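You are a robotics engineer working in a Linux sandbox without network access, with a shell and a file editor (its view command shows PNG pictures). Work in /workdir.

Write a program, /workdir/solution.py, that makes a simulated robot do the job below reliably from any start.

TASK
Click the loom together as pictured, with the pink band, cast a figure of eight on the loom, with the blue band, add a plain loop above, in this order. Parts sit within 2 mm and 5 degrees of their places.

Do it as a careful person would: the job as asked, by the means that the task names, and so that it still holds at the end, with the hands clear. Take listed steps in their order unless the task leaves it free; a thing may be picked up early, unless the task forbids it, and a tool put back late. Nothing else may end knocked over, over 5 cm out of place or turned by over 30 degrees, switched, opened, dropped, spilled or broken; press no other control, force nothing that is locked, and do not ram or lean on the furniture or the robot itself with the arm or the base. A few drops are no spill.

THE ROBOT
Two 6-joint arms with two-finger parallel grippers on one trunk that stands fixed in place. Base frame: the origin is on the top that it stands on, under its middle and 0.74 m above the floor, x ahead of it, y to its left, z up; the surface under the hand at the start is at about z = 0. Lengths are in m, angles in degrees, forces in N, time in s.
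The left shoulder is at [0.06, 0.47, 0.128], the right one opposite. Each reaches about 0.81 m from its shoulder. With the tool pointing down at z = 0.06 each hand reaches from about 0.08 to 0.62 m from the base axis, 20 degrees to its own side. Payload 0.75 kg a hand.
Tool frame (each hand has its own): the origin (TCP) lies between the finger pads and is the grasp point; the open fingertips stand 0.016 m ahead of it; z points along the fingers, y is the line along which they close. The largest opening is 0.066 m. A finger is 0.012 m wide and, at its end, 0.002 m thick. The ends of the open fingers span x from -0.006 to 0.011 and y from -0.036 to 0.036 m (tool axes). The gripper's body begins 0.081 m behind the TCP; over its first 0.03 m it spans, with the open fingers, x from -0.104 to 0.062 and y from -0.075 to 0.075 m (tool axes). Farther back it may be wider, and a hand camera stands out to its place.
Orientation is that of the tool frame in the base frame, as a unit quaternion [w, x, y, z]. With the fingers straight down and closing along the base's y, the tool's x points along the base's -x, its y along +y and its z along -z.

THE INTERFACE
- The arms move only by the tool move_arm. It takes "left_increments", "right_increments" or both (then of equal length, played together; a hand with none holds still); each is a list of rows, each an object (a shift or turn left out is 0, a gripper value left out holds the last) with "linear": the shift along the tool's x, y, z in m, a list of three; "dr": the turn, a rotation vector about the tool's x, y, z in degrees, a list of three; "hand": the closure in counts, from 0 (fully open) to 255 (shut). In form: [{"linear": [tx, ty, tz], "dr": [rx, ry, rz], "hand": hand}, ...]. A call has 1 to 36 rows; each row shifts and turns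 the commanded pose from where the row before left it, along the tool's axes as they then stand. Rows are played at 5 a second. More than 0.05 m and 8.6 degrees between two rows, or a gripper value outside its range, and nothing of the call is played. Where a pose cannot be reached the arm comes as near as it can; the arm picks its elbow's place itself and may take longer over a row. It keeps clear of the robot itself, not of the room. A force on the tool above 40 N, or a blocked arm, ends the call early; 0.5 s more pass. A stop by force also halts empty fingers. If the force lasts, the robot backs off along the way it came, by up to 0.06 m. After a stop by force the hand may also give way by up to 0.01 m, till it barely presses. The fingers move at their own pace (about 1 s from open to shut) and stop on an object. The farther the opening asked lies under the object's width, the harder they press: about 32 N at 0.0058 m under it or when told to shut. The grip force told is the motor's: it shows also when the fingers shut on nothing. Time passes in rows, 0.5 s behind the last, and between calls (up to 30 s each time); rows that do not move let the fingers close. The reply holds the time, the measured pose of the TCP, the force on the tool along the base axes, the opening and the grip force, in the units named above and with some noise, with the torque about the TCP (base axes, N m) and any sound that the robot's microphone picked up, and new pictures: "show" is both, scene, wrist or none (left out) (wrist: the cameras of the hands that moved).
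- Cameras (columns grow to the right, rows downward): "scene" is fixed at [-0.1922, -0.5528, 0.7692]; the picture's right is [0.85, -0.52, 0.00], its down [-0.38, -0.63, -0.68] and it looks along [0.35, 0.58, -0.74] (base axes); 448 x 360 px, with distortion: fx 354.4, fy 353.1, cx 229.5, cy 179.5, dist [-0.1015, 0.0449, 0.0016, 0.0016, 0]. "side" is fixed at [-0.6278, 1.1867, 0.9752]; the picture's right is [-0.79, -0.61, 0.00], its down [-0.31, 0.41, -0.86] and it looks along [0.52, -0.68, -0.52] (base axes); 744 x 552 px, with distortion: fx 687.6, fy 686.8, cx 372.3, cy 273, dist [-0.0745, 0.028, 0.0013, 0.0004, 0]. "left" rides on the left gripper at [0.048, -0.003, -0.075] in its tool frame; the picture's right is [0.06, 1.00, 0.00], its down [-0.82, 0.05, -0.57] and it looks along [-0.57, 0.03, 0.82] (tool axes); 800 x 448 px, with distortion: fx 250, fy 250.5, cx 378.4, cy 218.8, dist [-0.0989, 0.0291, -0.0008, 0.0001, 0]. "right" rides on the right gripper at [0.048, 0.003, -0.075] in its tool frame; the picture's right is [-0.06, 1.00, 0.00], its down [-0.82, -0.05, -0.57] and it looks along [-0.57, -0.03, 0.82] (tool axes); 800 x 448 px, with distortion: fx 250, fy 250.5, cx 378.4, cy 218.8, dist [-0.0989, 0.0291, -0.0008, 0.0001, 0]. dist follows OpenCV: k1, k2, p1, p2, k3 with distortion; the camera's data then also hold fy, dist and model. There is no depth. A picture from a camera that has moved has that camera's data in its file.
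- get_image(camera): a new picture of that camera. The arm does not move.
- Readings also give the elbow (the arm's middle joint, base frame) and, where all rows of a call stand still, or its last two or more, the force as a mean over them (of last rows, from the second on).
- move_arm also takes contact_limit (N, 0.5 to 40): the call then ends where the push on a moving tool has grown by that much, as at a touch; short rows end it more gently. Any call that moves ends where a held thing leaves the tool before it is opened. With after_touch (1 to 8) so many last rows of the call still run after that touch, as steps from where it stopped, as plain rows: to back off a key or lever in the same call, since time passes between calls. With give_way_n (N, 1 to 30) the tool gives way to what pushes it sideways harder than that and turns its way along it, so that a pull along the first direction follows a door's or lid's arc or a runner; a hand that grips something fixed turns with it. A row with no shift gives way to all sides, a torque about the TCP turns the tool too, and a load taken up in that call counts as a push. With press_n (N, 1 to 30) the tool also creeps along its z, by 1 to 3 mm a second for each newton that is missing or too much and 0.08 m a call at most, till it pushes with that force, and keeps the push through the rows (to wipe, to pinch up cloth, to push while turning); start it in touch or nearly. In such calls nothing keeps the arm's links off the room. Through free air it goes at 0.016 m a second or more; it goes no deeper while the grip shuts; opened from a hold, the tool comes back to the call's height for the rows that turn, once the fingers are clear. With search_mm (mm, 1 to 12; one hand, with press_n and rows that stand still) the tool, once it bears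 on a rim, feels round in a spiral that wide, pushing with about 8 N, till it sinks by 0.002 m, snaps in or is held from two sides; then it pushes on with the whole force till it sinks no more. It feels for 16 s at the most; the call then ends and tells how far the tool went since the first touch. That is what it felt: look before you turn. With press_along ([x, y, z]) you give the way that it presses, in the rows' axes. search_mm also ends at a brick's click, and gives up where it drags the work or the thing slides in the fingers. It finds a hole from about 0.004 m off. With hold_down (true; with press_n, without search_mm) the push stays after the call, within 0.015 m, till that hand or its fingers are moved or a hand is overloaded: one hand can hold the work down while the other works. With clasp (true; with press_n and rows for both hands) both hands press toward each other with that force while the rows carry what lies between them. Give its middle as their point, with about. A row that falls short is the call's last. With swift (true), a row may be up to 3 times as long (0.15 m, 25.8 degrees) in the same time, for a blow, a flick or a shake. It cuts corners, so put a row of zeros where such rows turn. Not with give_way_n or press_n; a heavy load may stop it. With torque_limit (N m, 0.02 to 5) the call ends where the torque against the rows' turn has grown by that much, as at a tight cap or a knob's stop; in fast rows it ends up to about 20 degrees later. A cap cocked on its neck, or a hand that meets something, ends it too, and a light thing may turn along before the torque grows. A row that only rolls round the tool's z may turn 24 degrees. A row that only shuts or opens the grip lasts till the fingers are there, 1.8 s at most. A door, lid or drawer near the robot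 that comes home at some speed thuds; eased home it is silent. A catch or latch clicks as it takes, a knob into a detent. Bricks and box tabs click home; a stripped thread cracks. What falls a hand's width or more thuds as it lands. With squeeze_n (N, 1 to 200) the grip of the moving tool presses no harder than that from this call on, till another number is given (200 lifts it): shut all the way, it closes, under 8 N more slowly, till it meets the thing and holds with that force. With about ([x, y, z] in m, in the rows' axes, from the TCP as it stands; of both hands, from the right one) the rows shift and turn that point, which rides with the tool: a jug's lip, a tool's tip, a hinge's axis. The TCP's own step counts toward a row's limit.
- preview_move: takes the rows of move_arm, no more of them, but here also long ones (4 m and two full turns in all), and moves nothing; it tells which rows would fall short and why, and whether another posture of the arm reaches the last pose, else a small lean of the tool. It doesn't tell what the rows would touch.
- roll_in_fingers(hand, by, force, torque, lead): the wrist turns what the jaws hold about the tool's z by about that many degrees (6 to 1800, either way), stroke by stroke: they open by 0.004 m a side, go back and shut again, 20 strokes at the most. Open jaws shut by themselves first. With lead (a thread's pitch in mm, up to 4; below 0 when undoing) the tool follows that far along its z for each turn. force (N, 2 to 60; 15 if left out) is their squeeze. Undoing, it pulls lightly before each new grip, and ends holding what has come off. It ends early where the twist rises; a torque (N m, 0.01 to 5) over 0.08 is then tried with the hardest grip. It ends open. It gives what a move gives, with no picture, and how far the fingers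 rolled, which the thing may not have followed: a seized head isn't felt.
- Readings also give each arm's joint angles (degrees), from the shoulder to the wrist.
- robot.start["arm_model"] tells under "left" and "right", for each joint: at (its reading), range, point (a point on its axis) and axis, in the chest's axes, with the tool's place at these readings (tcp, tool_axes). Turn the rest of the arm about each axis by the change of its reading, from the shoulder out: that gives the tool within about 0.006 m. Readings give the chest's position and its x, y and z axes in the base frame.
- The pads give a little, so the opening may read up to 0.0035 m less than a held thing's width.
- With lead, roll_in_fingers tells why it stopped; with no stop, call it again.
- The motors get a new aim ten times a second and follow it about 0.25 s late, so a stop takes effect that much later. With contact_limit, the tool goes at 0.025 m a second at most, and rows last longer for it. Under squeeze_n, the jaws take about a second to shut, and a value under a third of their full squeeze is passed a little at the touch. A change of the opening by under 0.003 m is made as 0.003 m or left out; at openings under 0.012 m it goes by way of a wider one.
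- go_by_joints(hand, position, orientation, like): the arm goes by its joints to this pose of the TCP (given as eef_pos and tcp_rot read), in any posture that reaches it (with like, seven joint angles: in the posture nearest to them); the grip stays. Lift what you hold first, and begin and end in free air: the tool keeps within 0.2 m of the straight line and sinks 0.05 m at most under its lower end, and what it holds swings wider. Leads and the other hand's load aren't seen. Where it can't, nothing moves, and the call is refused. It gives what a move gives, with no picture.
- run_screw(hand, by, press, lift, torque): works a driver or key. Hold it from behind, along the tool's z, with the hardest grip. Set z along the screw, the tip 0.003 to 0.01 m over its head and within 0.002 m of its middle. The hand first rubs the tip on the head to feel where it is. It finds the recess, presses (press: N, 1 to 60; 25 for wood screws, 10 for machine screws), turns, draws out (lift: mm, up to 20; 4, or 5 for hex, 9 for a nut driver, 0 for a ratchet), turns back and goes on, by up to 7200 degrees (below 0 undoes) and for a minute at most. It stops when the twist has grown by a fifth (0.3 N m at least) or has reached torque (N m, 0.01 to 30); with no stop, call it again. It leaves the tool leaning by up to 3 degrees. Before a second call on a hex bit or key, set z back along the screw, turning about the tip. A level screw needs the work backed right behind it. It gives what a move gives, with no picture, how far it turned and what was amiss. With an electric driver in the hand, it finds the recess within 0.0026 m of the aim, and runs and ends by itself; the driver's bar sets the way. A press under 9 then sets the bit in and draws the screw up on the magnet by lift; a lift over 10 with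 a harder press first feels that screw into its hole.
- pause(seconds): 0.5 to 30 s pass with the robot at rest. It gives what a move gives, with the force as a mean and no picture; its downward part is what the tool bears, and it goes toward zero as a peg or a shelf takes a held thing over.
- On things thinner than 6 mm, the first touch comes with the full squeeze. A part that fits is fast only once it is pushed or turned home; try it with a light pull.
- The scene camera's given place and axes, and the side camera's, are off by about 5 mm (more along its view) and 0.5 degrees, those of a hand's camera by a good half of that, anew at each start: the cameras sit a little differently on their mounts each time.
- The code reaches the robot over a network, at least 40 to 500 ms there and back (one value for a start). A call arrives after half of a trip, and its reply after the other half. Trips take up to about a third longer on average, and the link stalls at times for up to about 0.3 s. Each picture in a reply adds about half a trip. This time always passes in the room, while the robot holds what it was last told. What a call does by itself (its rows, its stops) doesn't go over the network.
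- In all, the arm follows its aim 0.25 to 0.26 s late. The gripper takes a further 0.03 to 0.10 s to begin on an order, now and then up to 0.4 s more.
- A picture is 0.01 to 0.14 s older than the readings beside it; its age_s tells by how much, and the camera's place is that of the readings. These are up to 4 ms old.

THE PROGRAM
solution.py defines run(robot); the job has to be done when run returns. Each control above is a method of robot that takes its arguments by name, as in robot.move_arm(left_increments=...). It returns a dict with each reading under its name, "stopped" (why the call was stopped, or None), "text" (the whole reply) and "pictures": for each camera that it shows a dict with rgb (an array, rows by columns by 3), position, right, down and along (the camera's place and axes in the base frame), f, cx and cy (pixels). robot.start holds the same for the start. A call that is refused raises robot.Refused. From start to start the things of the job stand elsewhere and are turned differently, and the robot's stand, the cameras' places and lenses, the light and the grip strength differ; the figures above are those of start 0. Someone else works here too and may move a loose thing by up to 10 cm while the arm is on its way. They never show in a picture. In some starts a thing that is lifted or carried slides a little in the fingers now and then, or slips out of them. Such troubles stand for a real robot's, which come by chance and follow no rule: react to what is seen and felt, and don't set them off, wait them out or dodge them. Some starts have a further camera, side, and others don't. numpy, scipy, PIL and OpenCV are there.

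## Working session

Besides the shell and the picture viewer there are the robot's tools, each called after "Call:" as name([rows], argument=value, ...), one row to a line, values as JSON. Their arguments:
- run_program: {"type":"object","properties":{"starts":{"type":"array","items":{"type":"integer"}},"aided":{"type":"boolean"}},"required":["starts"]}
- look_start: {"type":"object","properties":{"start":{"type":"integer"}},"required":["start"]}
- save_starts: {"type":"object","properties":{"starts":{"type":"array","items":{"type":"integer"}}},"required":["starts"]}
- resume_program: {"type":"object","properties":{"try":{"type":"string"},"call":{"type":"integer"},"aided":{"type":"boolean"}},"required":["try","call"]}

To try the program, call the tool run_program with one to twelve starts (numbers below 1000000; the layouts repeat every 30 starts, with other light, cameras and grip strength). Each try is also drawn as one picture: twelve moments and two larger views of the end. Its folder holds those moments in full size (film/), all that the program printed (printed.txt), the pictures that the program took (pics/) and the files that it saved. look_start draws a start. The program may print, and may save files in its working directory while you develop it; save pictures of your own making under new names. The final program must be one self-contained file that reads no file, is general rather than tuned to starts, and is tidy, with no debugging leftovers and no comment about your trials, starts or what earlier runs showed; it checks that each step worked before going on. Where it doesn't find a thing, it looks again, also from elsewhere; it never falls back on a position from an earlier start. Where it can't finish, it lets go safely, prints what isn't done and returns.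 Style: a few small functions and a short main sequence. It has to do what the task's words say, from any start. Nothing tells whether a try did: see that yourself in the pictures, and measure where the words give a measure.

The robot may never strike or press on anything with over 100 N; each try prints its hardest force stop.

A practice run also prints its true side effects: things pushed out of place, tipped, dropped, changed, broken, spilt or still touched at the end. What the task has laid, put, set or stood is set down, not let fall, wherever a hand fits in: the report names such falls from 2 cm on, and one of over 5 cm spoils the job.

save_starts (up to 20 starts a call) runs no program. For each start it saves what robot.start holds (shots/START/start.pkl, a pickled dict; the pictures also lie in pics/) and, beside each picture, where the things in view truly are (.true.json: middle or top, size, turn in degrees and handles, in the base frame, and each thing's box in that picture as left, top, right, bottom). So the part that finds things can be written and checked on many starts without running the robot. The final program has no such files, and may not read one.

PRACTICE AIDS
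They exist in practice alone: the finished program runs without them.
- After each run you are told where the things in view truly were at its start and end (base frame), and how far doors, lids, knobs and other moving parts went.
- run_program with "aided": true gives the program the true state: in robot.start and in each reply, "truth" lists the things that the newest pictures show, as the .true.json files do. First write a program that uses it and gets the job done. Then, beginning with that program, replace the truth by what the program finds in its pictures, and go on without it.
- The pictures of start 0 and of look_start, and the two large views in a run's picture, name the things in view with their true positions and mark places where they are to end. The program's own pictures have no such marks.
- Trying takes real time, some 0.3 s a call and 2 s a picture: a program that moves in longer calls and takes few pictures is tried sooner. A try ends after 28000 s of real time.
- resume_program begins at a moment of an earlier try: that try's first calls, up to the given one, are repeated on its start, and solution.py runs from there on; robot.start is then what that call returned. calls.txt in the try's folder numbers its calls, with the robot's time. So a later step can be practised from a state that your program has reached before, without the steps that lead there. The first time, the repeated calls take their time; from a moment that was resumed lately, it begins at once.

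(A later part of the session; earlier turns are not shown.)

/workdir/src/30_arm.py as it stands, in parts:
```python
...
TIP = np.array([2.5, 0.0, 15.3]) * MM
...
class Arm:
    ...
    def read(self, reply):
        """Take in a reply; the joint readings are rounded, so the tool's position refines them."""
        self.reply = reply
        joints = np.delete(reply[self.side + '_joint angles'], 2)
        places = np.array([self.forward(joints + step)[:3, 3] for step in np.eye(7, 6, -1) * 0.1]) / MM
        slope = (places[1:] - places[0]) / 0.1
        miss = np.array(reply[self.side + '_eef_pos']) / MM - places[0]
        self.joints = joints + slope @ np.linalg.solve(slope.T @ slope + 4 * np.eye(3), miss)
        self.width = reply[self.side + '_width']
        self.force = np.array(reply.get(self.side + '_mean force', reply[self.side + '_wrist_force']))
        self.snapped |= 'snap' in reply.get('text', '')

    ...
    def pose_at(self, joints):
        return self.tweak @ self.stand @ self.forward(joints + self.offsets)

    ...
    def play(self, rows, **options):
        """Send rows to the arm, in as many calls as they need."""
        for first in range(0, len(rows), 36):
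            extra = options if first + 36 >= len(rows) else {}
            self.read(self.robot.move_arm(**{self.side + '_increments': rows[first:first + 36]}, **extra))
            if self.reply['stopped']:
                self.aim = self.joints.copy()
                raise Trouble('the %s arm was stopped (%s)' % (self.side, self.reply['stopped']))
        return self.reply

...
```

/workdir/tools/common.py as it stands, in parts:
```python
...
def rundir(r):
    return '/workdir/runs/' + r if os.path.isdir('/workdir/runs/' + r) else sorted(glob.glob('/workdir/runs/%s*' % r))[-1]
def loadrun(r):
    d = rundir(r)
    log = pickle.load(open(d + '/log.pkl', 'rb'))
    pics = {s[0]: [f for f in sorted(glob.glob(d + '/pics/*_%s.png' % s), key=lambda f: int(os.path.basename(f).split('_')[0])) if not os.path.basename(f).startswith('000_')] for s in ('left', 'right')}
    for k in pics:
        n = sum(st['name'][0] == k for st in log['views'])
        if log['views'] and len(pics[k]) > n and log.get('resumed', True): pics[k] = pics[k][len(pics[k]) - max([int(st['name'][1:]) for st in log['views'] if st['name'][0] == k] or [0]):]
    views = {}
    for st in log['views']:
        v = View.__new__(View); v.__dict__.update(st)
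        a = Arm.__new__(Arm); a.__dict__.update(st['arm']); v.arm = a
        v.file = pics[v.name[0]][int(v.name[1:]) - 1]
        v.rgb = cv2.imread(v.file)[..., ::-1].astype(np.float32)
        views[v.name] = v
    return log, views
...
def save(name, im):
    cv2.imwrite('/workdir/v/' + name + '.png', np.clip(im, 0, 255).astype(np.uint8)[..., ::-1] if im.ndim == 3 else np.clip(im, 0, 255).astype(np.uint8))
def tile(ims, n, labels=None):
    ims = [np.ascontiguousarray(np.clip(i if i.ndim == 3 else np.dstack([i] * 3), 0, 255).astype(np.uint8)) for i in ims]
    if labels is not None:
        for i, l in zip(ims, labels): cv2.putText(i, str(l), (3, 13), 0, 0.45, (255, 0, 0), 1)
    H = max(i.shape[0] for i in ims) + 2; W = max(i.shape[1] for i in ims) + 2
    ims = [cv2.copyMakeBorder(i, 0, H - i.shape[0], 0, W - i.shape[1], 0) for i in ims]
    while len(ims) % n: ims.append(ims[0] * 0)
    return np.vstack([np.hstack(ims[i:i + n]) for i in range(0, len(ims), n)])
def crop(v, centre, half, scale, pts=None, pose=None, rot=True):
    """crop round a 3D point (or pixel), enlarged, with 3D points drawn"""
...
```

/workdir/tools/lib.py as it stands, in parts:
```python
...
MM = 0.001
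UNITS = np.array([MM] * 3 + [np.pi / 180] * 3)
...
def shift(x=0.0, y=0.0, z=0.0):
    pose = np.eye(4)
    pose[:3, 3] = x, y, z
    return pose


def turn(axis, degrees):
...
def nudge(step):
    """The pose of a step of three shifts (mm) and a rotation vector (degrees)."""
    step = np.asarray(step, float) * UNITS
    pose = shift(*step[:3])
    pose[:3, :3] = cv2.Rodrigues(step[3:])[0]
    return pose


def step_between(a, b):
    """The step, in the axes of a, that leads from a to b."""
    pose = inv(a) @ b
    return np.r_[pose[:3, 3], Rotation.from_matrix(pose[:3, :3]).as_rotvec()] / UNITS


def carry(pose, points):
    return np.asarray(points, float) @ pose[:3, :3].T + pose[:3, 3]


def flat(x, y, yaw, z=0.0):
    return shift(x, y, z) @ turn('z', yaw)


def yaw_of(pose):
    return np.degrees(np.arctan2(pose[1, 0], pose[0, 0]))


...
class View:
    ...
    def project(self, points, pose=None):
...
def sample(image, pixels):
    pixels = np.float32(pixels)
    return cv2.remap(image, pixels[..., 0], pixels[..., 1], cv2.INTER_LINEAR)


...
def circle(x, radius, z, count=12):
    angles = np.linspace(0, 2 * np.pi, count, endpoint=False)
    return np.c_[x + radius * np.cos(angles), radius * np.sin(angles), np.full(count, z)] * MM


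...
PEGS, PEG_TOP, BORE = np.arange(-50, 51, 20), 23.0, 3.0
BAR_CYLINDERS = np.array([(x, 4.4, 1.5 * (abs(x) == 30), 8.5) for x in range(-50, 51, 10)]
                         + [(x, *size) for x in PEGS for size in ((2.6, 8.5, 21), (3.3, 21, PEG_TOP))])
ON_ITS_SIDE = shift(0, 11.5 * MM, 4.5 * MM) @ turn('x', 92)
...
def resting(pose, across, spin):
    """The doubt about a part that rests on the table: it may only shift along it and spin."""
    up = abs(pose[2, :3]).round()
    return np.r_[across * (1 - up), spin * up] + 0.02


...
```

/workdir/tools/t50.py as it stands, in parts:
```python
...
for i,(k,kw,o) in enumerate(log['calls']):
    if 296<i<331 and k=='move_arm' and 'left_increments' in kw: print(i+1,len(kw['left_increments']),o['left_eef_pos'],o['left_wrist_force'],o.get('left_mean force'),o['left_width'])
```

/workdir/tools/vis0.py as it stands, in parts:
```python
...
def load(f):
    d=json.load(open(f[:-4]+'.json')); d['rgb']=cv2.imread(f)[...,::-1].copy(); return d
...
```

```bash
cd /workdir; f(){ grep -v "push\|tweak\|heard\|chest\|joints allow\|^stop" runs/037_start$1/dbg.txt | sed -n "/$2/,\$p" | cut -c1-${3:-170}; }; echo == 1; f 1 "before peg bar 1"; echo == 7; f 7 "before cross piece 3"
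```

```text
== 1
  ck before peg bar 1 225
peg bar 2 right [ 115.53 -123.57] -> [160. -92.] -90.0 tilt 47.0
  located r27 0.23396622415591617 [ 1.04  0.   -0.9   0.   -1.82  0.  ]
  down 2 [ 0.36 -0.47  0.42] [ 0.83  0.42 -0.57] [ 0.4 -2.9  2.1]
  gripped 0.024 [-0.41 -0.43 -0.31  0.86  0.45 -0.45] [-0.14 -0.35 -0.18]
  in hand r28 0.29431148093819803 [-0.48 -0.92 -0.76  1.72  1.14  0.03] 0.024
  put [ 1.34 -1.36  1.39 -0.76 -0.24 -0.25] [-0.4 -0.1  5. ]
  ck put down 252
peg bar 1 right [158.64 -93.34] -> [249.99 -67.69] -89.0 tilt 0.0
  located r29 0.18592571584347373 [ 0.6  -1.11  0.   -0.01  0.   -0.98]
  down 4 [-0.57 -0.8   0.18] [-0.12  0.46  0.06] [-0.1 -0.6  0.3]
  gripped 0.008 [ 0.67  0.96 -0.29 -0.22  0.47  0.01] [-0.29 -1.09 -0.31]
  in hand r30 0.1777863854940851 [ 1.89  0.13 -1.3   0.15 -0.31  5.64] 0.0077
  landed 7 [ 0.81 -0.03  1.1  -0.35 -0.53  0.19] [-0.6 -2.5  4.2]
  seated True r31 0.1380749766526379 [ 0.19  0.02 -1.16 -0.62 -0.5   0.29]
  ck before peg bar 2 289
peg bar 2 left [310.4  172.61] -> [304. -76.] 90.0 tilt 42.0
  located l15 0.15646899364021183 [-0.31 -0.   -0.23 -0.   -1.34  0.  ]
  down 5 [-0.22 -0.45  1.15] [ 0.03 -0.12 -0.06] [-1.1  2.   6.6]
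  gripped 0.0243 [ 0.99 -0.24 -1.08 -0.01 -0.2  -0.01] [-0.32  0.45  0.36]
  in hand l16 0.14964925347532132 [ 0.71 -0.24 -1.84 -0.35  0.16 -0.05] 0.0243
  put [ 2.02  0.78 -1.51  0.34 -0.28  0.19] [-1.3  1.4  3. ]
  ck put down 344
peg bar 1 right [303.22 -73.98] -> [ 251.76 -187.67] -89.0 tilt 0.0
  located r32 0.1272402135531755 [-1.37 -0.15  0.   -0.   -0.   -0.1 ]
  down 4 [-0.1  -0.13 -0.54] [ 0.06 -0.24 -0.14] [2.3 3.5 0.1]
  gripped 0.0077 [ 0.53  0.54  0.75 -0.17 -0.02 -0.2 ] [ 0.02 -0.51  0.18]
  in hand r33 0.14254326664425354 [-0.21  0.15  0.05  0.02  0.1  -0.06] 0.0077
  landed 7 [-0.26 -0.12  1.5  -0.14 -0.22  0.11] [-0.9  0.4  5.4]
  seated True r34 0.13069405028734293 [ 0.36 -0.19 -1.2  -0.59 -0.59  0.2 ]
  ck before peg bar 3 380
peg bar 2 left [322.07  65.19] -> [304.   4.] 90.0 tilt 42.0
  located l17 0.17309353720896803 [-0.91  0.   -0.46  0.   -1.6   0.  ]
  down 6 [ 0.07 -1.25  0.61] [0.13 0.39 0.22] [-0.4  2.2  5.3]
  gripped 0.0243 [ 1.12 -0.58 -0.08  0.16  0.32  0.01] [ 0.34 -0.3   0.42]
  in hand l18 0.19357408298279877 [ 0.95 -0.75 -2.25  1.87 -0.05  0.28] 0.0243
  put [ 1.92  0.22  1.36  0.06 -0.9   0.09] [-1.4  6.3  6.5]
  ck put down 409
peg bar 1 right [303.78   5.92] -> [216.59 -68.18] -89.0 tilt 0.0
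  located r35 0.1102181631425837 [-0.44 -1.78 -0.    0.    0.   -0.28]
  down 3 [-0.92 -0.58 -0.35] [ 0.12 -0.57  0.01] [-3.2 -3.6  0.8]
  gripped 0.0077 [-0.4  -0.93  0.34  0.1  -0.54  0.4 ] [-0.34 -0.39  0.16]
  in hand r36 0.14158734910539894 [ 0.52 -0.11 -0.49 -0.68 -1.4  -0.02] 0.0077
  landed 8 [ 0.17 -0.54  1.39 -0.36 -0.53  0.07] [0.6 0.4 5.3]
  seated True r37 0.11098645491060055 [ 0.46  0.03 -0.5  -0.34 -0.18  0.26]
  ck before peg bar 4 447
peg bar 2 left [132.68  75.49] -> [ 128. -172.] 60.0 tilt 47.0
  located l19 0.2531252251430637 [0.68 0.   0.65 0.   1.42 0.  ]
  down 5 [ 0.05 -1.64  0.53] [ 0.12 -0.32  0.03] [-0.3  2.6  2.6]
  down 2 [0.04 1.5  0.54] [-0.24  0.69  0.75] [0.2 0.9 3.6]
  down 7 [-0.1  -0.43  0.48] [-0.04  0.03  0.02] [0.6 1.  1.5]
  gripped 0.024 [-1.08 -0.45 -0.4  -0.36 -0.1   0.19] [-0.52 -0.4   0.35]
  in hand l20 0.20426090764022742 [ 1.29  0.37  0.19 -0.01  0.9  -0.91] 0.024
  put [ 15.21  -7.21 108.51   1.67   3.79   3.52] [ 0.   1.6 -0.3]
  ck put down 526
peg bar 1 right [ 141.85 -162.43] -> [ 218.36 -188.16] -89.0 tilt 0.0
  located r38 0.056557140110926274 [ 0.1  -8.36  0.01  0.    0.01  0.18]
  down 6 [-0.78  0.91 -0.12] [-0.07  0.33  0.07] [-0.2 -1.5  0.9]
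  gripped 0.0077 [ 0.59 -1.01 -0.07 -0.13  0.39 -0.01] [ 0.2   0.03 -0.19]
  in hand r39 0.07842264469163085 [-1.16  0.62  0.59  0.16 -0.53 -0.5 ] 0.0077
  landed 4 [-0.58  0.11  7.15  0.09  0.09  0.02] [-1.  -2.7  5.2]
  in hand r40 0.05084672069130691 None 0.0077
  in hand r40 0.04396047648779233 None 0.0077
TROUBLE 554 a peg bar has shifted in the fingers 0.0077 [ 218.22 -186.53   43.44] 
  ck trouble 554
== 7
  ck before cross piece 3 128
cross piece 1 right [363.19  36.88] -> [ 283.08 -112.28] -0.0 tilt 0.0
  located r21 205 [ 0.02  0.3  -0.01 -0.    0.    0.03]
  down 3 [-2.03 -0.54 -0.75] [-0.32 -0.42 -0.14] [-4.6 -7.6 -0.7]
  down 1 [-2.86 -2.2  -2.  ] [-0.46 -0.64 -0.13] [2.3 3.9 1.2]
  down 0 [ 0.55 -0.37 -1.41] [-0.18 -0.61 -0.08] [ 2.6  6.7 -0.3]
  gripped 0.0 [ 0.97 -0.26 -5.9   0.17 -0.38 -0.06] [-1.59 -2.19 -0.04]
TROUBLE 150 a cross piece was missed 0.0 [361.83  36.12  26.69] 
  ck trouble 150
```

```bash
cd /workdir/tools; cat > calls.py <<'E'
"""calls.py run first last: one line a call"""
from common import *
log=pickle.load(open(rundir(sys.argv[1])+'/log.pkl','rb'))
for i,(k,kw,o) in enumerate(log['calls']):
    if int(sys.argv[2])<=i+1<=int(sys.argv[3]):
        side='left' if 'left_increments' in kw else 'right'
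        if k!='move_arm': print(i+1,k,o['text'][:100].replace('\n',' ')); continue
        extra=[l for l in o['text'].split('\n') if 'short' in l or 'heard' in l or 'stopped' in l or 'reach' in l]
        print(i+1,side[0],len(kw[side+'_increments']),(np.array(o[side+'_eef_pos'])*1e3).round(1),np.delete(o[side+'_joint angles'],2),o[side+'_wrist_force'],o[side+'_width'],[e[:160] for e in extra] or '')
E
python calls.py 037_start7 133 152; python calls.py 037_start1 490 500
```

```text
133 preview_move every row is in reach
134 preview_move every row is in reach
135 preview_move every row is in reach
136 r 33 [349.7  41.9  57.6] [  60.1   55.8   32.3    1.1   89.9 -146.7] [-4.6, -7.7, -0.5] 0.0258 
137 r 1 [349.8  41.9  57.7] [  60.1   55.8   32.3    1.1   89.9 -146.7] [-4.6, -7.2, -0.8] 0.0258 
138 r 2 [357.5  42.   39.9] [  59.5   58.3   30.7    1.    89.4 -147.8] [-4.3, -7.3, 0.2] 0.0258 
139 r 2 [360.3  45.3  39.4] [  59.5   59.9   27.8    0.8   90.1 -147.3] [-4.3, -8.8, 0.1] 0.0258 
140 r 2 [359.   42.8  34.9] [  59.5   60.3   27.9    0.9   90.7 -147.6] [4.5, 8.2, -0.3] 0.0258 
141 r 2 [359.   42.9  36.5] [  59.5   60.2   27.8    0.9   90.8 -147.6] [2.2, 5.0, -0.7] 0.0258 
142 r 5 [358.   44.7  37. ] [  59.7   59.    30.1    0.8   88.9 -147.5] [-0.2, 0.9, -1.8] 0.0258 
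143 r 2 [357.6  45.8  34.6] [  59.7   59.    30.4    1.    88.3 -147.5] [1.0, 1.1, 0.4] 0.0258 
144 r 2 [357.5  45.6  33.5] [  59.7   59.1   30.5    0.9   88.3 -147.5] [1.1, 0.9, 1.6] 0.0258 
145 r 2 [356.6  44.   25.1] [  59.7   59.7   30.9    0.9   88.1 -147.5] [-4.6, -7.6, -0.7] 0.0258 
146 r 5 [357.5  45.   32.2] [  59.7   59.1   30.7    0.9   88.2 -147.5] [4.8, 8.9, -0.4] 0.0258 
147 r 2 [355.8  42.4  23.8] [  59.7   59.2   32.1    0.9   87.7 -147.5] [2.3, 3.9, 1.2] 0.0258 
148 r 6 [359.2  44.2  24.4] [  59.4   60.7   29.     1.1   89.1 -147.7] [2.6, 6.7, -0.3] 0.0258 
149 r 1 [359.9  44.9  33.7] [  59.4   60.5   27.7    1.1   90.2 -147.7] [-4.2, -5.9, -0.4] 0.0258 
150 r 3 [359.4  45.1  31.8] [  59.4   60.6   28.     1.3   89.9 -147.7] [-3.2, -4.8, -0.5] 0.0 
151 r 1 [360.3  46.8  43.9] [  59.4   60.4   26.1    1.3   91.2 -147.7] [-4.3, -6.6, -0.5] 0.0 
152 r 3 [359.8  46.8  38.7] [  59.4   60.4   26.9    1.5   90.5 -147.7] [-4.4, -5.1, -0.7] 0.026 
490 l 2 [104.5  99.7  16.2] [  91.4    6.2  144.2 -128.5   19.9  152. ] [-0.3, 0.7, 0.1] 0.0343 
491 l 2 [104.6 101.3  12. ] [  91.3    6.9  144.3 -128.5   19.9  152. ] [-0.2, 0.3, 1.2] 0.0343 
492 l 2 [104.  101.6   9.9] [  91.3    7.3  144.3 -129.3   19.8  152.9] [-0.8, -0.1, 1.6] 0.0343 
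493 l 2 [106.  103.2   8.9] [  91.3    7.3  144.3 -126.9   19.9  150.5] [0.3, 0.6, -0.9] 0.0343 
494 l 2 [107.  103.2   8. ] [  91.2    7.5  144.3 -127.2   20.2  150.8] [-0.2, 1.1, 0.5] 0.0343 
495 l 2 [106.  103.2   7.9] [  91.4    7.5  144.2 -127.1   20.2  151. ] [0.0, -0.6, 0.9] 0.0343 
496 l 2 [105.5 102.8   7.5] [  91.4    7.6  144.2 -128.1   20.2  151.5] [0.6, 1.0, 1.5] 0.0343 
497 l 1 [105.7 102.8   7.6] [  91.4    7.6  144.2 -127.5   20.3  150.8] [0.7, 0.3, 0.7] 0.0343 
498 l 3 [105.3 102.4   8.1] [  91.7    7.6  144.2 -127.    20.5  150.5] [-0.1, -0.5, 0.3] 0.024 
499 l 6 [104.2 100.8  33.3] [  91.8    2.4  143.4 -113.5   17.7  135.9] [-0.9, 0.1, -3.1] 0.024 
500 l 36 [257.1  26.4 180.3] [ 73.8  16.5  79.9 -20.1  72.2 -38.5] [-2.1, 4.9, -1.3] 0.024 
```

```bash
cd /workdir; f(){ grep -v "push\|tweak\|heard\|chest\|joints allow\|^stop" runs/037_start$1/dbg.txt | sed -n "/$2/,\$p" | cut -c1-${3:-170}; }; echo == 2; f 2 "before peg bar 2"; echo == 3; f 3 "before peg bar 2" | head -42
```

```text
== 2
  ck before peg bar 2 342
peg bar 2 left [298.66 382.31] -> [336. 132.] 60.0 tilt 42.0
  located l24 0.1186126993754717 [-0.1   0.   -2.9   0.    1.14  0.  ]
  down 4 [-0.28 -1.02  0.99] [-0.61 -0.19 -0.15] [-2.   1.7  8.8]
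  gripped 0.0241 [-0.75  1.07 -2.22 -0.63 -0.22  0.02] [ 0.19 -0.39 -0.28]
   [call 359 t=542.1] stopped in row 6 (left hand): the held thing left the tool; the commanded pose is now the measured one []
TROUBLE 359 the left arm was stopped (stopped in row 6 (left hand): the held thing left the tool; the commanded pose is now the measured one) 0.0027 [275.69 369.23  40.9 
  ck trouble 359
found [('p', array([279.96, 367.75])), ('p', array([220.8 , 247.47])), ('p', array([386.09, 258.25]))]
peg bar 2 left [279.96 367.75] -> [304. 180.] -90.0 tilt 42.0
  located l31 0.11836121799762911 [ 0.7  -0.   -0.42  0.   -2.01  0.  ]
  down 5 [-0.26 -1.9   1.11] [-0.49 -0.01  0.25] [-4.6 -0.4 11.8]
  down 4 [ 0.2  -0.54  1.24] [-0.43 -0.08 -0.18] [-4.5 -1.5  6.6]
  gripped 0.0241 [ 0.82  0.36 -1.01 -0.37 -0.1  -0.27] [-0.57  0.17  0.46]
  in hand l32 0.17392355411524574 [ 0.47 -0.72 -1.25 -0.71  0.35  1.31] 0.0241
  put [-1.32 -2.08  0.08 -0.55  0.57 -0.02] [-0.5  1.4  4.2]
  ck put down 419
peg bar 1 left [301.92 181.32] -> [254.47 -40.8 ] -90.0 tilt 0.0
  located l33 0.1512391588098907 [-0.6   0.69 -0.    0.    0.   -1.24]
  down 4 [0.12 1.27 0.35] [0.18 0.06 0.13] [-1.1  2.1  0.8]
  gripped 0.008 [ 1.17  0.2  -0.3   0.18  0.06  0.23] [-0.99  1.1  -0.12]
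  in hand l34 0.09947617423980115 [-0.29 -0.17 -0.49  0.24  0.69 -0.87] 0.0078
  landed 3 [-0.17 -0.37  5.35 -0.3   0.18 -0.15] [-2.8  6.3  7.2]
  seated True l35 0.12705744818537112 [-0.96 -0.04 -0.52  0.11  0.22  0.32]
  ck before peg bar 3 448
peg bar 2 left [386.09 258.25] -> [304. 180.] -90.0 tilt 42.0
  located l36 0.05065093701508161 None
TROUBLE 451 a peg bar is not where it was 0.0338 [365.47 282.58  33.61] 
  ck trouble 451
found [('p', array([220.8 , 247.47])), ('p', array([386.09, 256.25]))]
peg bar 2 left [386.09 256.25] -> [304. 180.] -90.0 tilt 42.0
  located l43 0.08031467473277665 [-2.52  0.    0.16 -0.   -0.57 -0.  ]
  down 3 [ 1.42 -0.41  3.34] [0.15 0.05 0.24] [-4.3  1.7  5.5]
  gripped 0.0235 [ 3.69 -0.69 -1.54  0.15  0.06  0.58] [ 0.72  0.35 -0.28]
  in hand l44 0.17364362466084726 [ 0.62 -0.95 -0.94  1.67 -0.51  3.95] 0.0231
  put [-1.33 -1.22 -0.27 -0.47  0.62  0.18] [-3.5  3.5  4.3]
  ck put down 500
peg bar 1 left [302.78 181.33] -> [221.43  79.3 ] -90.0 tilt 0.0
  located l45 0.1569683072191661 [-0.42  0.17 -0.    0.    0.   -0.47]
  down 2 [ 0.23  1.75 -0.94] [ 0.77  0.59 -0.11] [-1.5  1.6  1.3]
  down 3 [-0.52  0.43 -0.69] [0.21 0.19 0.01] [-1.9  0.6  0.1]
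  gripped 0.008 [ 0.51 -0.42  0.6   0.2   0.19 -0.  ] [ 0.78 -1.07  0.19]
  in hand l46 0.12910186095807685 [ 0.14  0.48 -0.71 -0.16 -0.03  0.86] 0.008
  landed 5 [-1.03 -0.66  3.04  0.08  0.5   0.06] [1.  0.8 4.4]
  seated True l47 0.12658451583320895 [-1.07  0.6  -1.06  0.44 -0.17 -0.23]
  ck before peg bar 4 529
peg bar 3 left [220.8  247.47] -> [148.5  20. ] 90.0 tilt 0.0
  located l48 0.06974041279974641 [ 1.39 -0.    0.71  0.   -1.85 -0.  ]
  down 4 [1.09 0.36 0.03] [ 0.11  0.03 -0.11] [-1.8  1.6  3.6]
  gripped 0.0241 [-0.72 -1.62  0.11  0.1   0.01 -0.22] [ 0.07  0.   -0.16]
  in hand l49 0.22397342881666527 [ 0.62 -0.94  0.21 -0.93  1.17  1.23] 0.0241
  put [ 1.4  -1.21  0.88  0.02  0.28  0.73] [1.  0.8 5.6]
  ck put down 552
peg bar 2 left [149.34  21.4 ] -> [112.   4.] -60.0 tilt 42.0
  located l50 0.10898345965806666 [-0.02 -0.   -1.2   0.    0.45 -0.  ]
  down 1 [-0.59 -0.64  7.25] [-0.06 -0.05 -0.09] [0.7 0.9 6.3]
  gripped 0.0 [ 5.97 -1.69 -4.27  0.43  0.21 -0.15] [ 0.88 -1.1   1.5 ]
TROUBLE 567 a peg bar was missed 0.0 [172.07  19.87  19.74] 
  ck trouble 567
found [('p', array([146.51,  23.6 ]))]
peg bar 2 right [146.51  23.6 ] -> [144. -44.] -120.0 tilt 42.0
  located r45 0.06035215498005919 [-1.1   0.    0.82  0.   -2.04  0.01]
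  down 2 [-0.78  0.69  6.67] [-0.47  0.01 -0.4 ] [ 0.9 -2.   7.1]
  gripped 0.0 [ 5.76 -0.37 -3.79 -0.44  0.19 -0.13] [1.   2.23 0.94]
TROUBLE 609 a peg bar was missed 0.0 [171.11  22.16  19.18] 
  ck trouble 609
   [call 611 t=990.8] stopped in row 1 (right hand): the force on the tool passed its limit at 54 N (the readings are from after the stop); the commanded pose is now the 
== 3
  ck before peg bar 2 272
peg bar 2 right [183.53 126.43] -> [ 224. -124.] -90.0 tilt 47.0
  located r34 0.22321959567256988 [ 1.14  0.    0.43  0.   -2.13  0.  ]
  down 1 [-0.32 -0.17 -0.35] [ 0.31  0.33 -0.36] [-0.3 -5.1  0.9]
  gripped 0.0241 [-0.13 -0.29 -0.36  0.46  0.27 -0.3 ] [-0.08 -0.39 -0.09]
   [call 281 t=578.8] stopped in row 5 (right hand): the held thing left the tool; the commanded pose is now the measured one []
TROUBLE 281 the right arm was stopped (stopped in row 5 (right hand): the held thing left the tool; the commanded pose is now the measured one) 0.0 [198.62  78.9  112.43]
  ck trouble 281
found [('p', array([346.94,  20.92])), ('p', array([342.51, 179.6 ])), ('p', array([150.01,  97.73])), ('p', array([519.49,  47.6 ]))]
peg bar 2 left [346.94  20.92] -> [352.  20.] -60.0 tilt 42.0
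  located l21 0.1499787910052649 [-0.13 -0.    1.29 -0.   -0.29 -0.  ]
  down 4 [-0.45  0.11  1.65] [-0.34 -0.16 -0.11] [-1.1  2.8  4.7]
  gripped 0.0236 [ 1.1   0.2  -1.03 -0.29 -0.18 -0.03] [-0.49  0.15  0.13]
  in hand l22 0.1438866726141772 [ 0.18 -1.2  -0.64  1.53  0.59  1.24] 0.0236
  put [ 0.51 -0.71 -0.96  0.02  0.32 -0.34] [-3.6  4.4  4.8]
  ck put down 339
peg bar 1 right [351.64  19.2 ] -> [ 306.38 -191.06] -90.0 tilt 0.0
  located r41 0.09634982434701478 [ 0.99  0.38  0.    0.   -0.   -2.28]
  down 2 [-0.19 -0.95 -0.72] [0.09 0.01 0.08] [-1.7 -3.4  0.1]
  gripped 0.0078 [ 1.    1.15  0.44 -0.07  0.1   0.27] [ 0.32  1.01 -0.35]
  in hand r42 0.09008834447388392 [ 0.18  0.11  0.07 -0.11  0.06 -0.09] 0.0078
  landed 6 [-0.02  0.04  1.89  0.03 -0.38  0.24] [-0.6 -0.8  5.8]
  seated True r43 0.07665771345150385 [-0.68  0.09 -0.22  0.33  0.24  0.39]
  ck before peg bar 3 371
peg bar 2 left [342.51 179.6 ] -> [304.  52.] -30.0 tilt 47.0
  located l23 0.010039747983675046 None
TROUBLE 376 a peg bar is not where it was 0.0337 [358.16 183.6   44.33] 
  ck trouble 376
found [('p', array([384.51, 121.6 ])), ('p', array([150.01,  97.73])), ('p', array([521.49, -25.6 ])), ('p', array([500.51, 189.6 ]))]
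peg bar 2 left [150.01  97.73] -> [224. -28.] 90.0 tilt 42.0
  located l30 0.014207642531854803 None
TROUBLE 409 a peg bar is not where it was 0.0337 [169.69 124.14  27.36] 
  ck trouble 409
found [('p', array([384.51, 121.6 ])), ('p', array([150.01,  97.73])), ('p', array([521.49,   0.4 ])), ('p', array([ 523.49, -130.4 ]))]
peg bar 2 left [150.01  97.73] -> [224. -28.] 90.0 tilt 42.0
  located l37 0.04574534040881084 None
TROUBLE 442 a peg bar is not where it was 0.0337 [168.48 124.82  29.06] 
  ck trouble 442
found [('p', array([384.51, 121.6 ])), ('p', array([150.01,  97.73])), ('p', array([521.49, -15.6 ])), ('p', array([519.49,  99.6 ]))]
peg bar 2 left [150.01  97.73] -> [224. -28.] 90.0 tilt 42.0
  located l44 0.042881033143493674 None
TROUBLE 475 a peg bar is not where it was 0.0337 [173.58 126.31  28.05] 
```

```bash
cd /workdir/tools; cat > t52.py <<'E'
from common import *
log,V=loadrun('037_start2')
names=['l24','l36','l43','l48','l50','r45']
save('a',tile([crop(V[k],V[k].project(np.array([0.003,0,0.045]),V[k].arm.mount),(150,75),2.3) for k in names],2,names))
E
python t52.py
```

```text
(no output)
```

View /workdir/v/a.png

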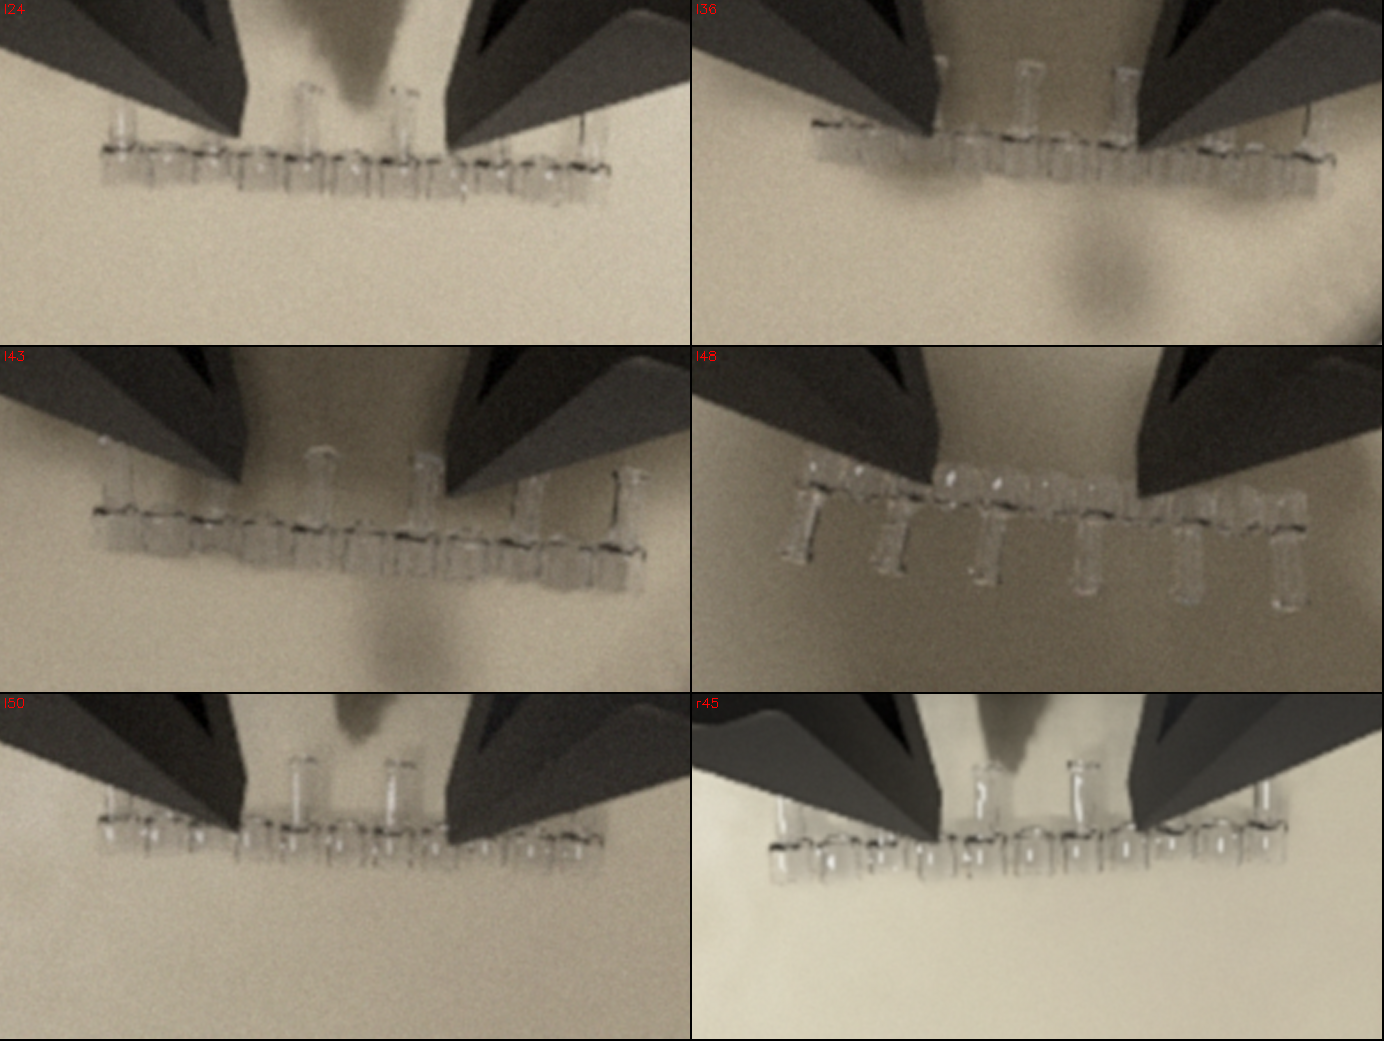

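```bash
cd /workdir/tools; cat > barset.py <<'E'
from common import *
import re
def truth_at(log,call):
    tr=[t for n,t in log['truth'] if n<=call][-1]
    return tr if isinstance(tr,list) else tr['things']
def bar_pose(t):
    c=np.array(t['centre']); 
    if t['tilt']>80 and c[2]<0.007: return flat(c[0],c[1],t['yaw'])@ON_ITS_SIDE,'lying'
    if t['tilt']<3 and c[2]<0.0125: return flat(c[0],c[1],t['yaw']),'standing'
    if t['tilt']<10: return flat(c[0],c[1],t['yaw'],c[2]-0.0118),'up'
    return None,'other'
def collect(runs):
    S=[]
    for r in runs:
        log,V=loadrun(r); txt=open(rundir(r)+'/dbg.txt').read(); seen=set()
        for m in re.finditer(r'(located|in hand|carried|seated \w+) ([lr]\d+) (-?0\.\d+)',txt):
            what,name,old=m.groups()
            if name in seen: continue
            seen.add(name); v=V[name]; tip=carry(v.arm.pose_at(v.joints) ,TIP)
            bars=[t for t in truth_at(log,v.call) if 'bar' in t['name']]
            t=min(bars,key=lambda t:norm(np.array(t['centre'])-tip+[0,0,0.02]))
            pose,kind=bar_pose(t)
            if pose is not None and norm(np.array(t['centre'])-tip)<0.065:
                v.rgb=np.uint8(v.rgb); S.append((r[:3]+r[9:]+name,what.split()[0],kind,v,pose,float(old)))
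    return S
if __name__=='__main__':
    S=collect(['036_start%d'%i for i in (2,4,5)]+['037_start%d'%i for i in (1,2,3,4,5)])
    pickle.dump(S,open('/workdir/v/barset.pkl','wb'))
    import collections; print(collections.Counter((s[1],s[2]) for s in S))
E
python barset.py
```

```text
Counter({('in', 'up'): 39, ('located', 'lying'): 32, ('located', 'standing'): 24, ('seated', 'up'): 17, ('carried', 'up'): 2})
```

```bash
cd /workdir/tools; cat > t53.py <<'E'
from common import *
import time
S=pickle.load(open('/workdir/v/barset.pkl','rb'))
def grain(view,k=3.0,sig=0.6):
    gy,gx=np.gradient(cv2.GaussianBlur(np.log(view.rgb.mean(-1)+8),(0,0),sig))
    power=gx*gx+gy*gy
    free=cv2.erode(view.free,np.ones((3,3)))
    return np.dstack([gx*gx-gy*gy,2*gx*gy])*(free/(power+k*k*np.median(power)))[...,None],free
def edges(eye):
    rows=[]
    for x,radius,bottom,top in BAR_CYLINDERS:
        kind={4.4:0,2.6:10,3.3:20}[radius]
        rims=[(radius,bottom,0),(radius,top,1)]+[(BORE,bottom,2),(BORE,top,3)]*(x not in PEGS)
        rows+=[(point,np.cross([0,0,1],point-[x*MM,0,0]),[kind+c]*3) for size,z,c in rims for point in circle(x,size,z,24) if z<20 or point[0]/MM<x+1]
        across=np.cross([0,0,1],eye-[x*MM,0,0])
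        rows+=[(np.array([x,0,z])*MM+side*radius*MM*across/norm(across),[0,0,MM],[kind+4]*3) for side in (-1,1) for z in np.arange(bottom+0.5,top,1)]
    points,tangents,cls=np.transpose(rows,(1,0,2))
    rays=points[:,None]/MM+np.arange(0.5,30)[:,None]*((eye-points)/norm(eye-points,axis=1)[:,None])[:,None]
    seen=np.ones(len(points),bool)
    for x,radius,bottom,top in BAR_CYLINDERS:
        off=np.hypot(rays[...,0]-x,rays[...,1])
        seen&=~((off<radius-0.1)&(off>(BORE+0.1)*(x not in PEGS))&(rays[...,2]>bottom)&(rays[...,2]<top)).any(1)
    return points,tangents,cls[:,0].astype(int),seen
def fit(view,guess,doubt,G,detail=False,n=2500):
    Z,free=G
    P,T,cls,seen=edges(inv(guess)[:3]@view.pose[:,3])
    def dirs(P,T):
        al=view.project(carry(guess,P+0.05*T))-view.project(carry(guess,P)); al/=norm(al,axis=1,keepdims=True)
        return np.c_[al[:,1]**2-al[:,0]**2,-2*al[:,0]*al[:,1]]
    D=dirs(P,T); points,d=P[seen],D[seen]
    rng=np.random.default_rng(0); steps=rng.normal(size=(n,6)); doubt=np.asarray(doubt,float)
    for blur,spread,thin in ((1.6,0.8,3),(1.2,0.4,2),(0.9,0.2,1),(0.9,0.1,1),(0.9,0,1)):
        im=np.float32(np.dstack([cv2.GaussianBlur(Z,(0,0),blur),free]))
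        mv=steps*doubt*UNITS
        found=sample(im,view.project(points[::thin]@Rotation.from_rotvec(mv[:,3:]).as_matrix().transpose(0,2,1)+mv[:,None,:3],inv(guess)@view.pose))
        sc=(found[...,:2]*d[::thin]).sum((1,2))/np.maximum(found[...,2].sum(1),0.4*len(points[::thin]))
        o=np.argsort(0.002*(steps**2).sum(1)-sc)[:20]; best=steps[o[0]],sc[o[0]]
        steps=np.r_[steps[o],np.repeat(steps[o],12,0)+rng.normal(size=(240,6))*np.minimum(spread/doubt,0.5)]
    pose=guess@nudge(best[0]*doubt)
    if detail:
        f=sample(im,view.project(carry(pose,P))[None])[0]; r=(f[:,:2]*D).sum(1)
        return pose,best[1],{(c,s):r[(cls==c)&(seen==s)&(f[:,2]>0.9)].mean() for c in set(cls) for s in (True,False) if ((cls==c)&(seen==s)&(f[:,2]>0.9)).sum()>5}
    return pose,best[1]
if __name__=='__main__':
  import collections; R=collections.defaultdict(list); t0=time.time()
  for name,what,kind,v,pose,old in S:
    v.rgb=np.float32(v.rgb); G=grain(v)
    doubt=resting(pose,2,2) if kind!='up' else [1.5,1.5,1.5,1.5,1.5,1.5]
    p,s,det=fit(v,pose,doubt,G,True)
    R[what,kind].append((s,old,step_between(pose,p),det))
  print(time.time()-t0)
  for k,L in R.items():
    print(k,'score',np.percentile([l[0] for l in L],[0,10,50,100]),'step mean',np.mean([l[2] for l in L],0),'sd',np.std([l[2] for l in L],0))
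    ks=sorted({c for l in L for c in l[3]},key=lambda c:(not c[1],c[0])); print('   ',' '.join('%d%s:%.2f'%(c[0],'' if c[1] else 'h',np.mean([l[3][c] for l in L if c in l[3]])) for c in ks))
E
python t53.py
```

```text
23.288769006729126
('located', 'lying') score [0.06 0.09 0.14 0.31] step mean [ 0.06 -0.    0.    0.    0.13  0.  ] sd [3.09 0.01 2.01 0.   0.56 0.  ]
    0:0.11 1:0.18 2:0.35 3:0.21 4:0.14 10:0.27 11:-0.04 14:0.14 20:0.11 21:0.18 24:0.13 0h:-0.06 1h:-0.04 2h:0.08 3h:0.01 4h:0.21 10h:0.04 11h:0.07 14h:0.24 20h:0.04 21h:-0.11
('carried', 'up') score [0.15 0.16 0.22 0.29] step mean [ 0.15  2.86 -2.29  0.4   0.74 -0.23] sd [0.12 0.92 0.39 0.5  0.75 0.66]
    0:0.29 1:0.22 2:0.09 3:0.17 4:0.24 10:0.38 14:0.17 20:0.27 21:0.14 24:0.14 0h:-0.05 1h:0.07 2h:0.21 4h:0.12 10h:0.08 11h:0.05 14h:0.05 20h:0.14
('located', 'standing') score [0.22 0.24 0.26 0.34] step mean [ 1.3   1.74  0.   -0.    0.    0.08] sd [2.24 2.62 0.   0.01 0.   0.49]
    0:0.28 1:0.30 2:0.07 3:0.28 4:0.30 10:0.32 14:0.19 20:0.38 21:0.25 24:0.26 0h:-0.04 1h:0.03 2h:0.07 3h:0.16 4h:0.09 10h:0.07 11h:0.23 14h:0.17 20h:0.22
('in', 'up') score [0.14 0.17 0.32 0.41] step mean [ 0.22 -0.56 -1.9   0.15 -0.1   0.27] sd [1.49 3.03 0.9  0.92 0.94 0.6 ]
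    0:0.42 1:0.29 2:0.27 3:0.31 4:0.29 10:0.32 14:0.22 20:0.23 21:0.33 24:0.29 0h:0.05 1h:0.09 2h:0.13 3h:0.15 4h:0.19 10h:0.11 11h:0.15 14h:0.18 20h:0.14
('seated', 'up') score [0.27 0.29 0.32 0.35] step mean [ 0.05 -0.84 -2.23  0.02 -0.24  0.2 ] sd [1.31 3.06 0.57 0.89 0.64 0.5 ]
    0:0.43 1:0.33 2:0.30 3:0.31 4:0.29 10:0.42 14:0.19 20:0.32 21:0.29 24:0.28 0h:0.10 1h:0.14 2h:0.20 3h:0.10 4h:0.23 10h:0.09 11h:0.22 14h:0.14 20h:0.24
```

```bash
cd /workdir/tools; cat > t54.py <<'E'
from t53 import *
L=[]
for name,what,kind,v,pose,old in S:
    if kind!='lying': continue
    v.rgb=np.float32(v.rgb); G=grain(v); p,s=fit(v,pose,resting(pose,3,2),G); L.append((s,old,name,v,p,G))
L.sort(key=lambda l:l[0]); print([(l[2],round(l[0],2),round(l[1],2)) for l in L])
ims=[]
for s,old,name,v,p,G in [L[0],L[2],L[5],L[-1]]:
    P,T,c,seen=edges(inv(p)[:3]@v.pose[:,3]); ctr=carry(p,[10*MM,0,11*MM])
    m=v.rgb.mean(-1); raw=v.rgb.copy()
    v.rgb=np.dstack([np.clip(128+(np.log(m+8)-cv2.GaussianBlur(np.log(m+8),(0,0),8))*500,0,255)]*3)
    ims+=[crop(v,ctr,(70,35),5),crop(v,ctr,(70,35),5,carry(p,P[seen]))]
save('a',tile(ims,2))
E
python t54.py
```

```text
[('0362l27', np.float64(0.06), 0.06), ('0372l50', np.float64(0.07), 0.11), ('0372l43', np.float64(0.09), 0.08), ('0374l37', np.float64(0.09), 0.11), ('0372l36', np.float64(0.09), 0.05), ('0372l48', np.float64(0.1), 0.07), ('0362l25', np.float64(0.1), 0.14), ('0372l24', np.float64(0.1), 0.12), ('0374l35', np.float64(0.11), 0.09), ('0375l34', np.float64(0.11), 0.08), ('0372l31', np.float64(0.12), 0.12), ('0374l23', np.float64(0.13), 0.11), ('0373r29', np.float64(0.13), 0.1), ('0374l30', np.float64(0.13), 0.11), ('0372r45', np.float64(0.13), 0.06), ('0374l28', np.float64(0.14), 0.14), ('0375l27', np.float64(0.14), 0.11), ('0365l23', np.float64(0.15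), 0.14), ('0371l15', np.float64(0.16), 0.16), ('0371l17', np.float64(0.16), 0.17), ('0373l21', np.float64(0.18), 0.15), ('0371r38', np.float64(0.19), 0.06), ('0362l18', np.float64(0.22), 0.22), ('0364l18', np.float64(0.24), 0.2), ('0372l18', np.float64(0.24), 0.24), ('0373r34', np.float64(0.25), 0.22), ('0374l18', np.float64(0.26), 0.22), ('0365l18', np.float64(0.27), 0.22), ('0371l19', np.float64(0.29), 0.25), ('0375l18', np.float64(0.29), 0.25), ('0371r27', np.float64(0.3), 0.23), ('0375l29', np.float64(0.31), 0.28)]
```

View /workdir/v/a.png

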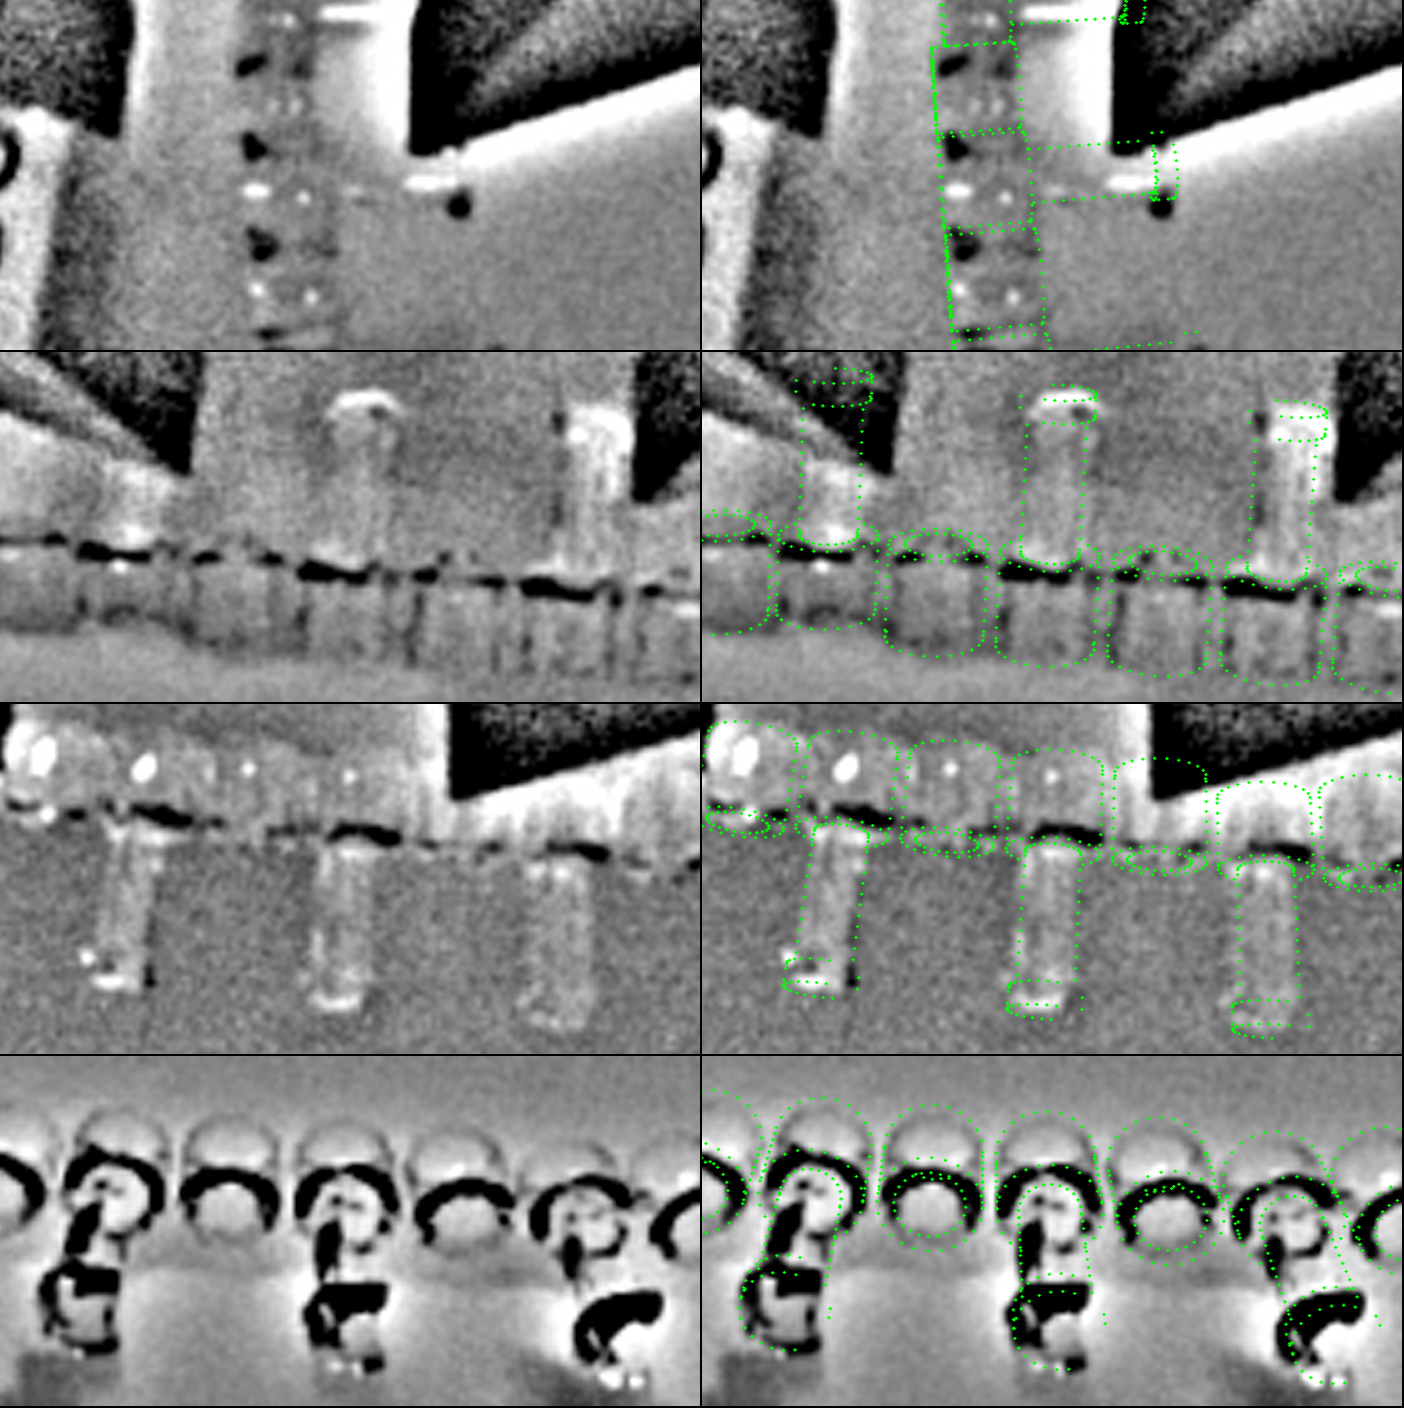

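```bash
cd /workdir/tools; cat > t55.py <<'E'
from t53 import *
import t53
for name,what,kind,v,pose,old in S: v.rgb=np.float32(v.rgb)
sel=[s for s in S if s[2]=='lying'][::2]+[s for s in S if s[2]=='standing'][::4]
for k,sig in ((3,0.6),(1.5,0.8),(1.5,1.1),(3,1.0)):
    rows=[]
    for name,what,kind,v,pose,old in sel:
        G=grain(v,k,sig); p,s=fit(v,pose,resting(pose,3,2),G,n=1000)
        eye=inv(p)[:3]@v.pose[:,3]; cos=abs(eye[2])/norm(eye)
        c=flat(*carry(p,[0,0,11.5*MM])[:2],yaw_of(p)); rest=inv(c)@p
        nul=[fit(v,q,resting(q,2,2),G,n=500)[1] for q in (c@shift(0,0.04)@rest,c@shift(0,-0.04)@rest,c@shift(0,0.012)@turn('z',12)@rest,c@shift(0,0.007)@(np.eye(4) if kind=='lying' else shift(0,-0.012)@ON_ITS_SIDE),c@turn('z',180)@ON_ITS_SIDE)]
        rows.append([cos,s,*nul])
    rows=np.array(rows); rows=rows[np.argsort(rows[:,0])]
    print(k,sig)
    for lo,hi in ((0,.4),(.4,.7),(.7,1)):
        r=rows[(rows[:,0]>=lo)&(rows[:,0]<hi)]
        if len(r): print('  cos',lo,len(r),'true',np.sort(r[:,1])[:3],'null max',r[:,2:].max(0),'ratio',(r[:,2:]/r[:,1:2]).max(0))
E
python t55.py
```

```text
3 0.6
  cos 0 9 true [0.06 0.09 0.09] null max [0.07 0.18 0.05 0.11 0.12] ratio [1.17 1.37 0.31 0.72 1.01]
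  cos 0.7 13 true [0.22 0.24 0.25] null max [0.11 0.04 0.09 0.11 0.15] ratio [0.33 0.15 0.28 0.44 0.5 ]
1.5 0.8
  cos 0 9 true [0.12 0.13 0.14] null max [0.09 0.2  0.08 0.14 0.2 ] ratio [0.77 1.31 0.52 0.74 0.8 ]
  cos 0.7 13 true [0.28 0.28 0.29] null max [0.13 0.08 0.11 0.15 0.17] ratio [0.36 0.22 0.31 0.53 0.52]
1.5 1.1
  cos 0 9 true [0.13 0.15 0.15] null max [0.1  0.14 0.09 0.16 0.23] ratio [0.68 0.93 0.55 0.79 0.86]
  cos 0.7 13 true [0.28 0.28 0.28] null max [0.13 0.09 0.11 0.17 0.17] ratio [0.38 0.25 0.4  0.59 0.55]
3 1.0
  cos 0 9 true [0.08 0.1  0.11] null max [0.08 0.2  0.08 0.12 0.16] ratio [1.02 1.51 0.53 0.77 1.04]
  cos 0.7 13 true [0.24 0.25 0.26] null max [0.12 0.06 0.09 0.13 0.16] ratio [0.36 0.19 0.32 0.51 0.52]
```

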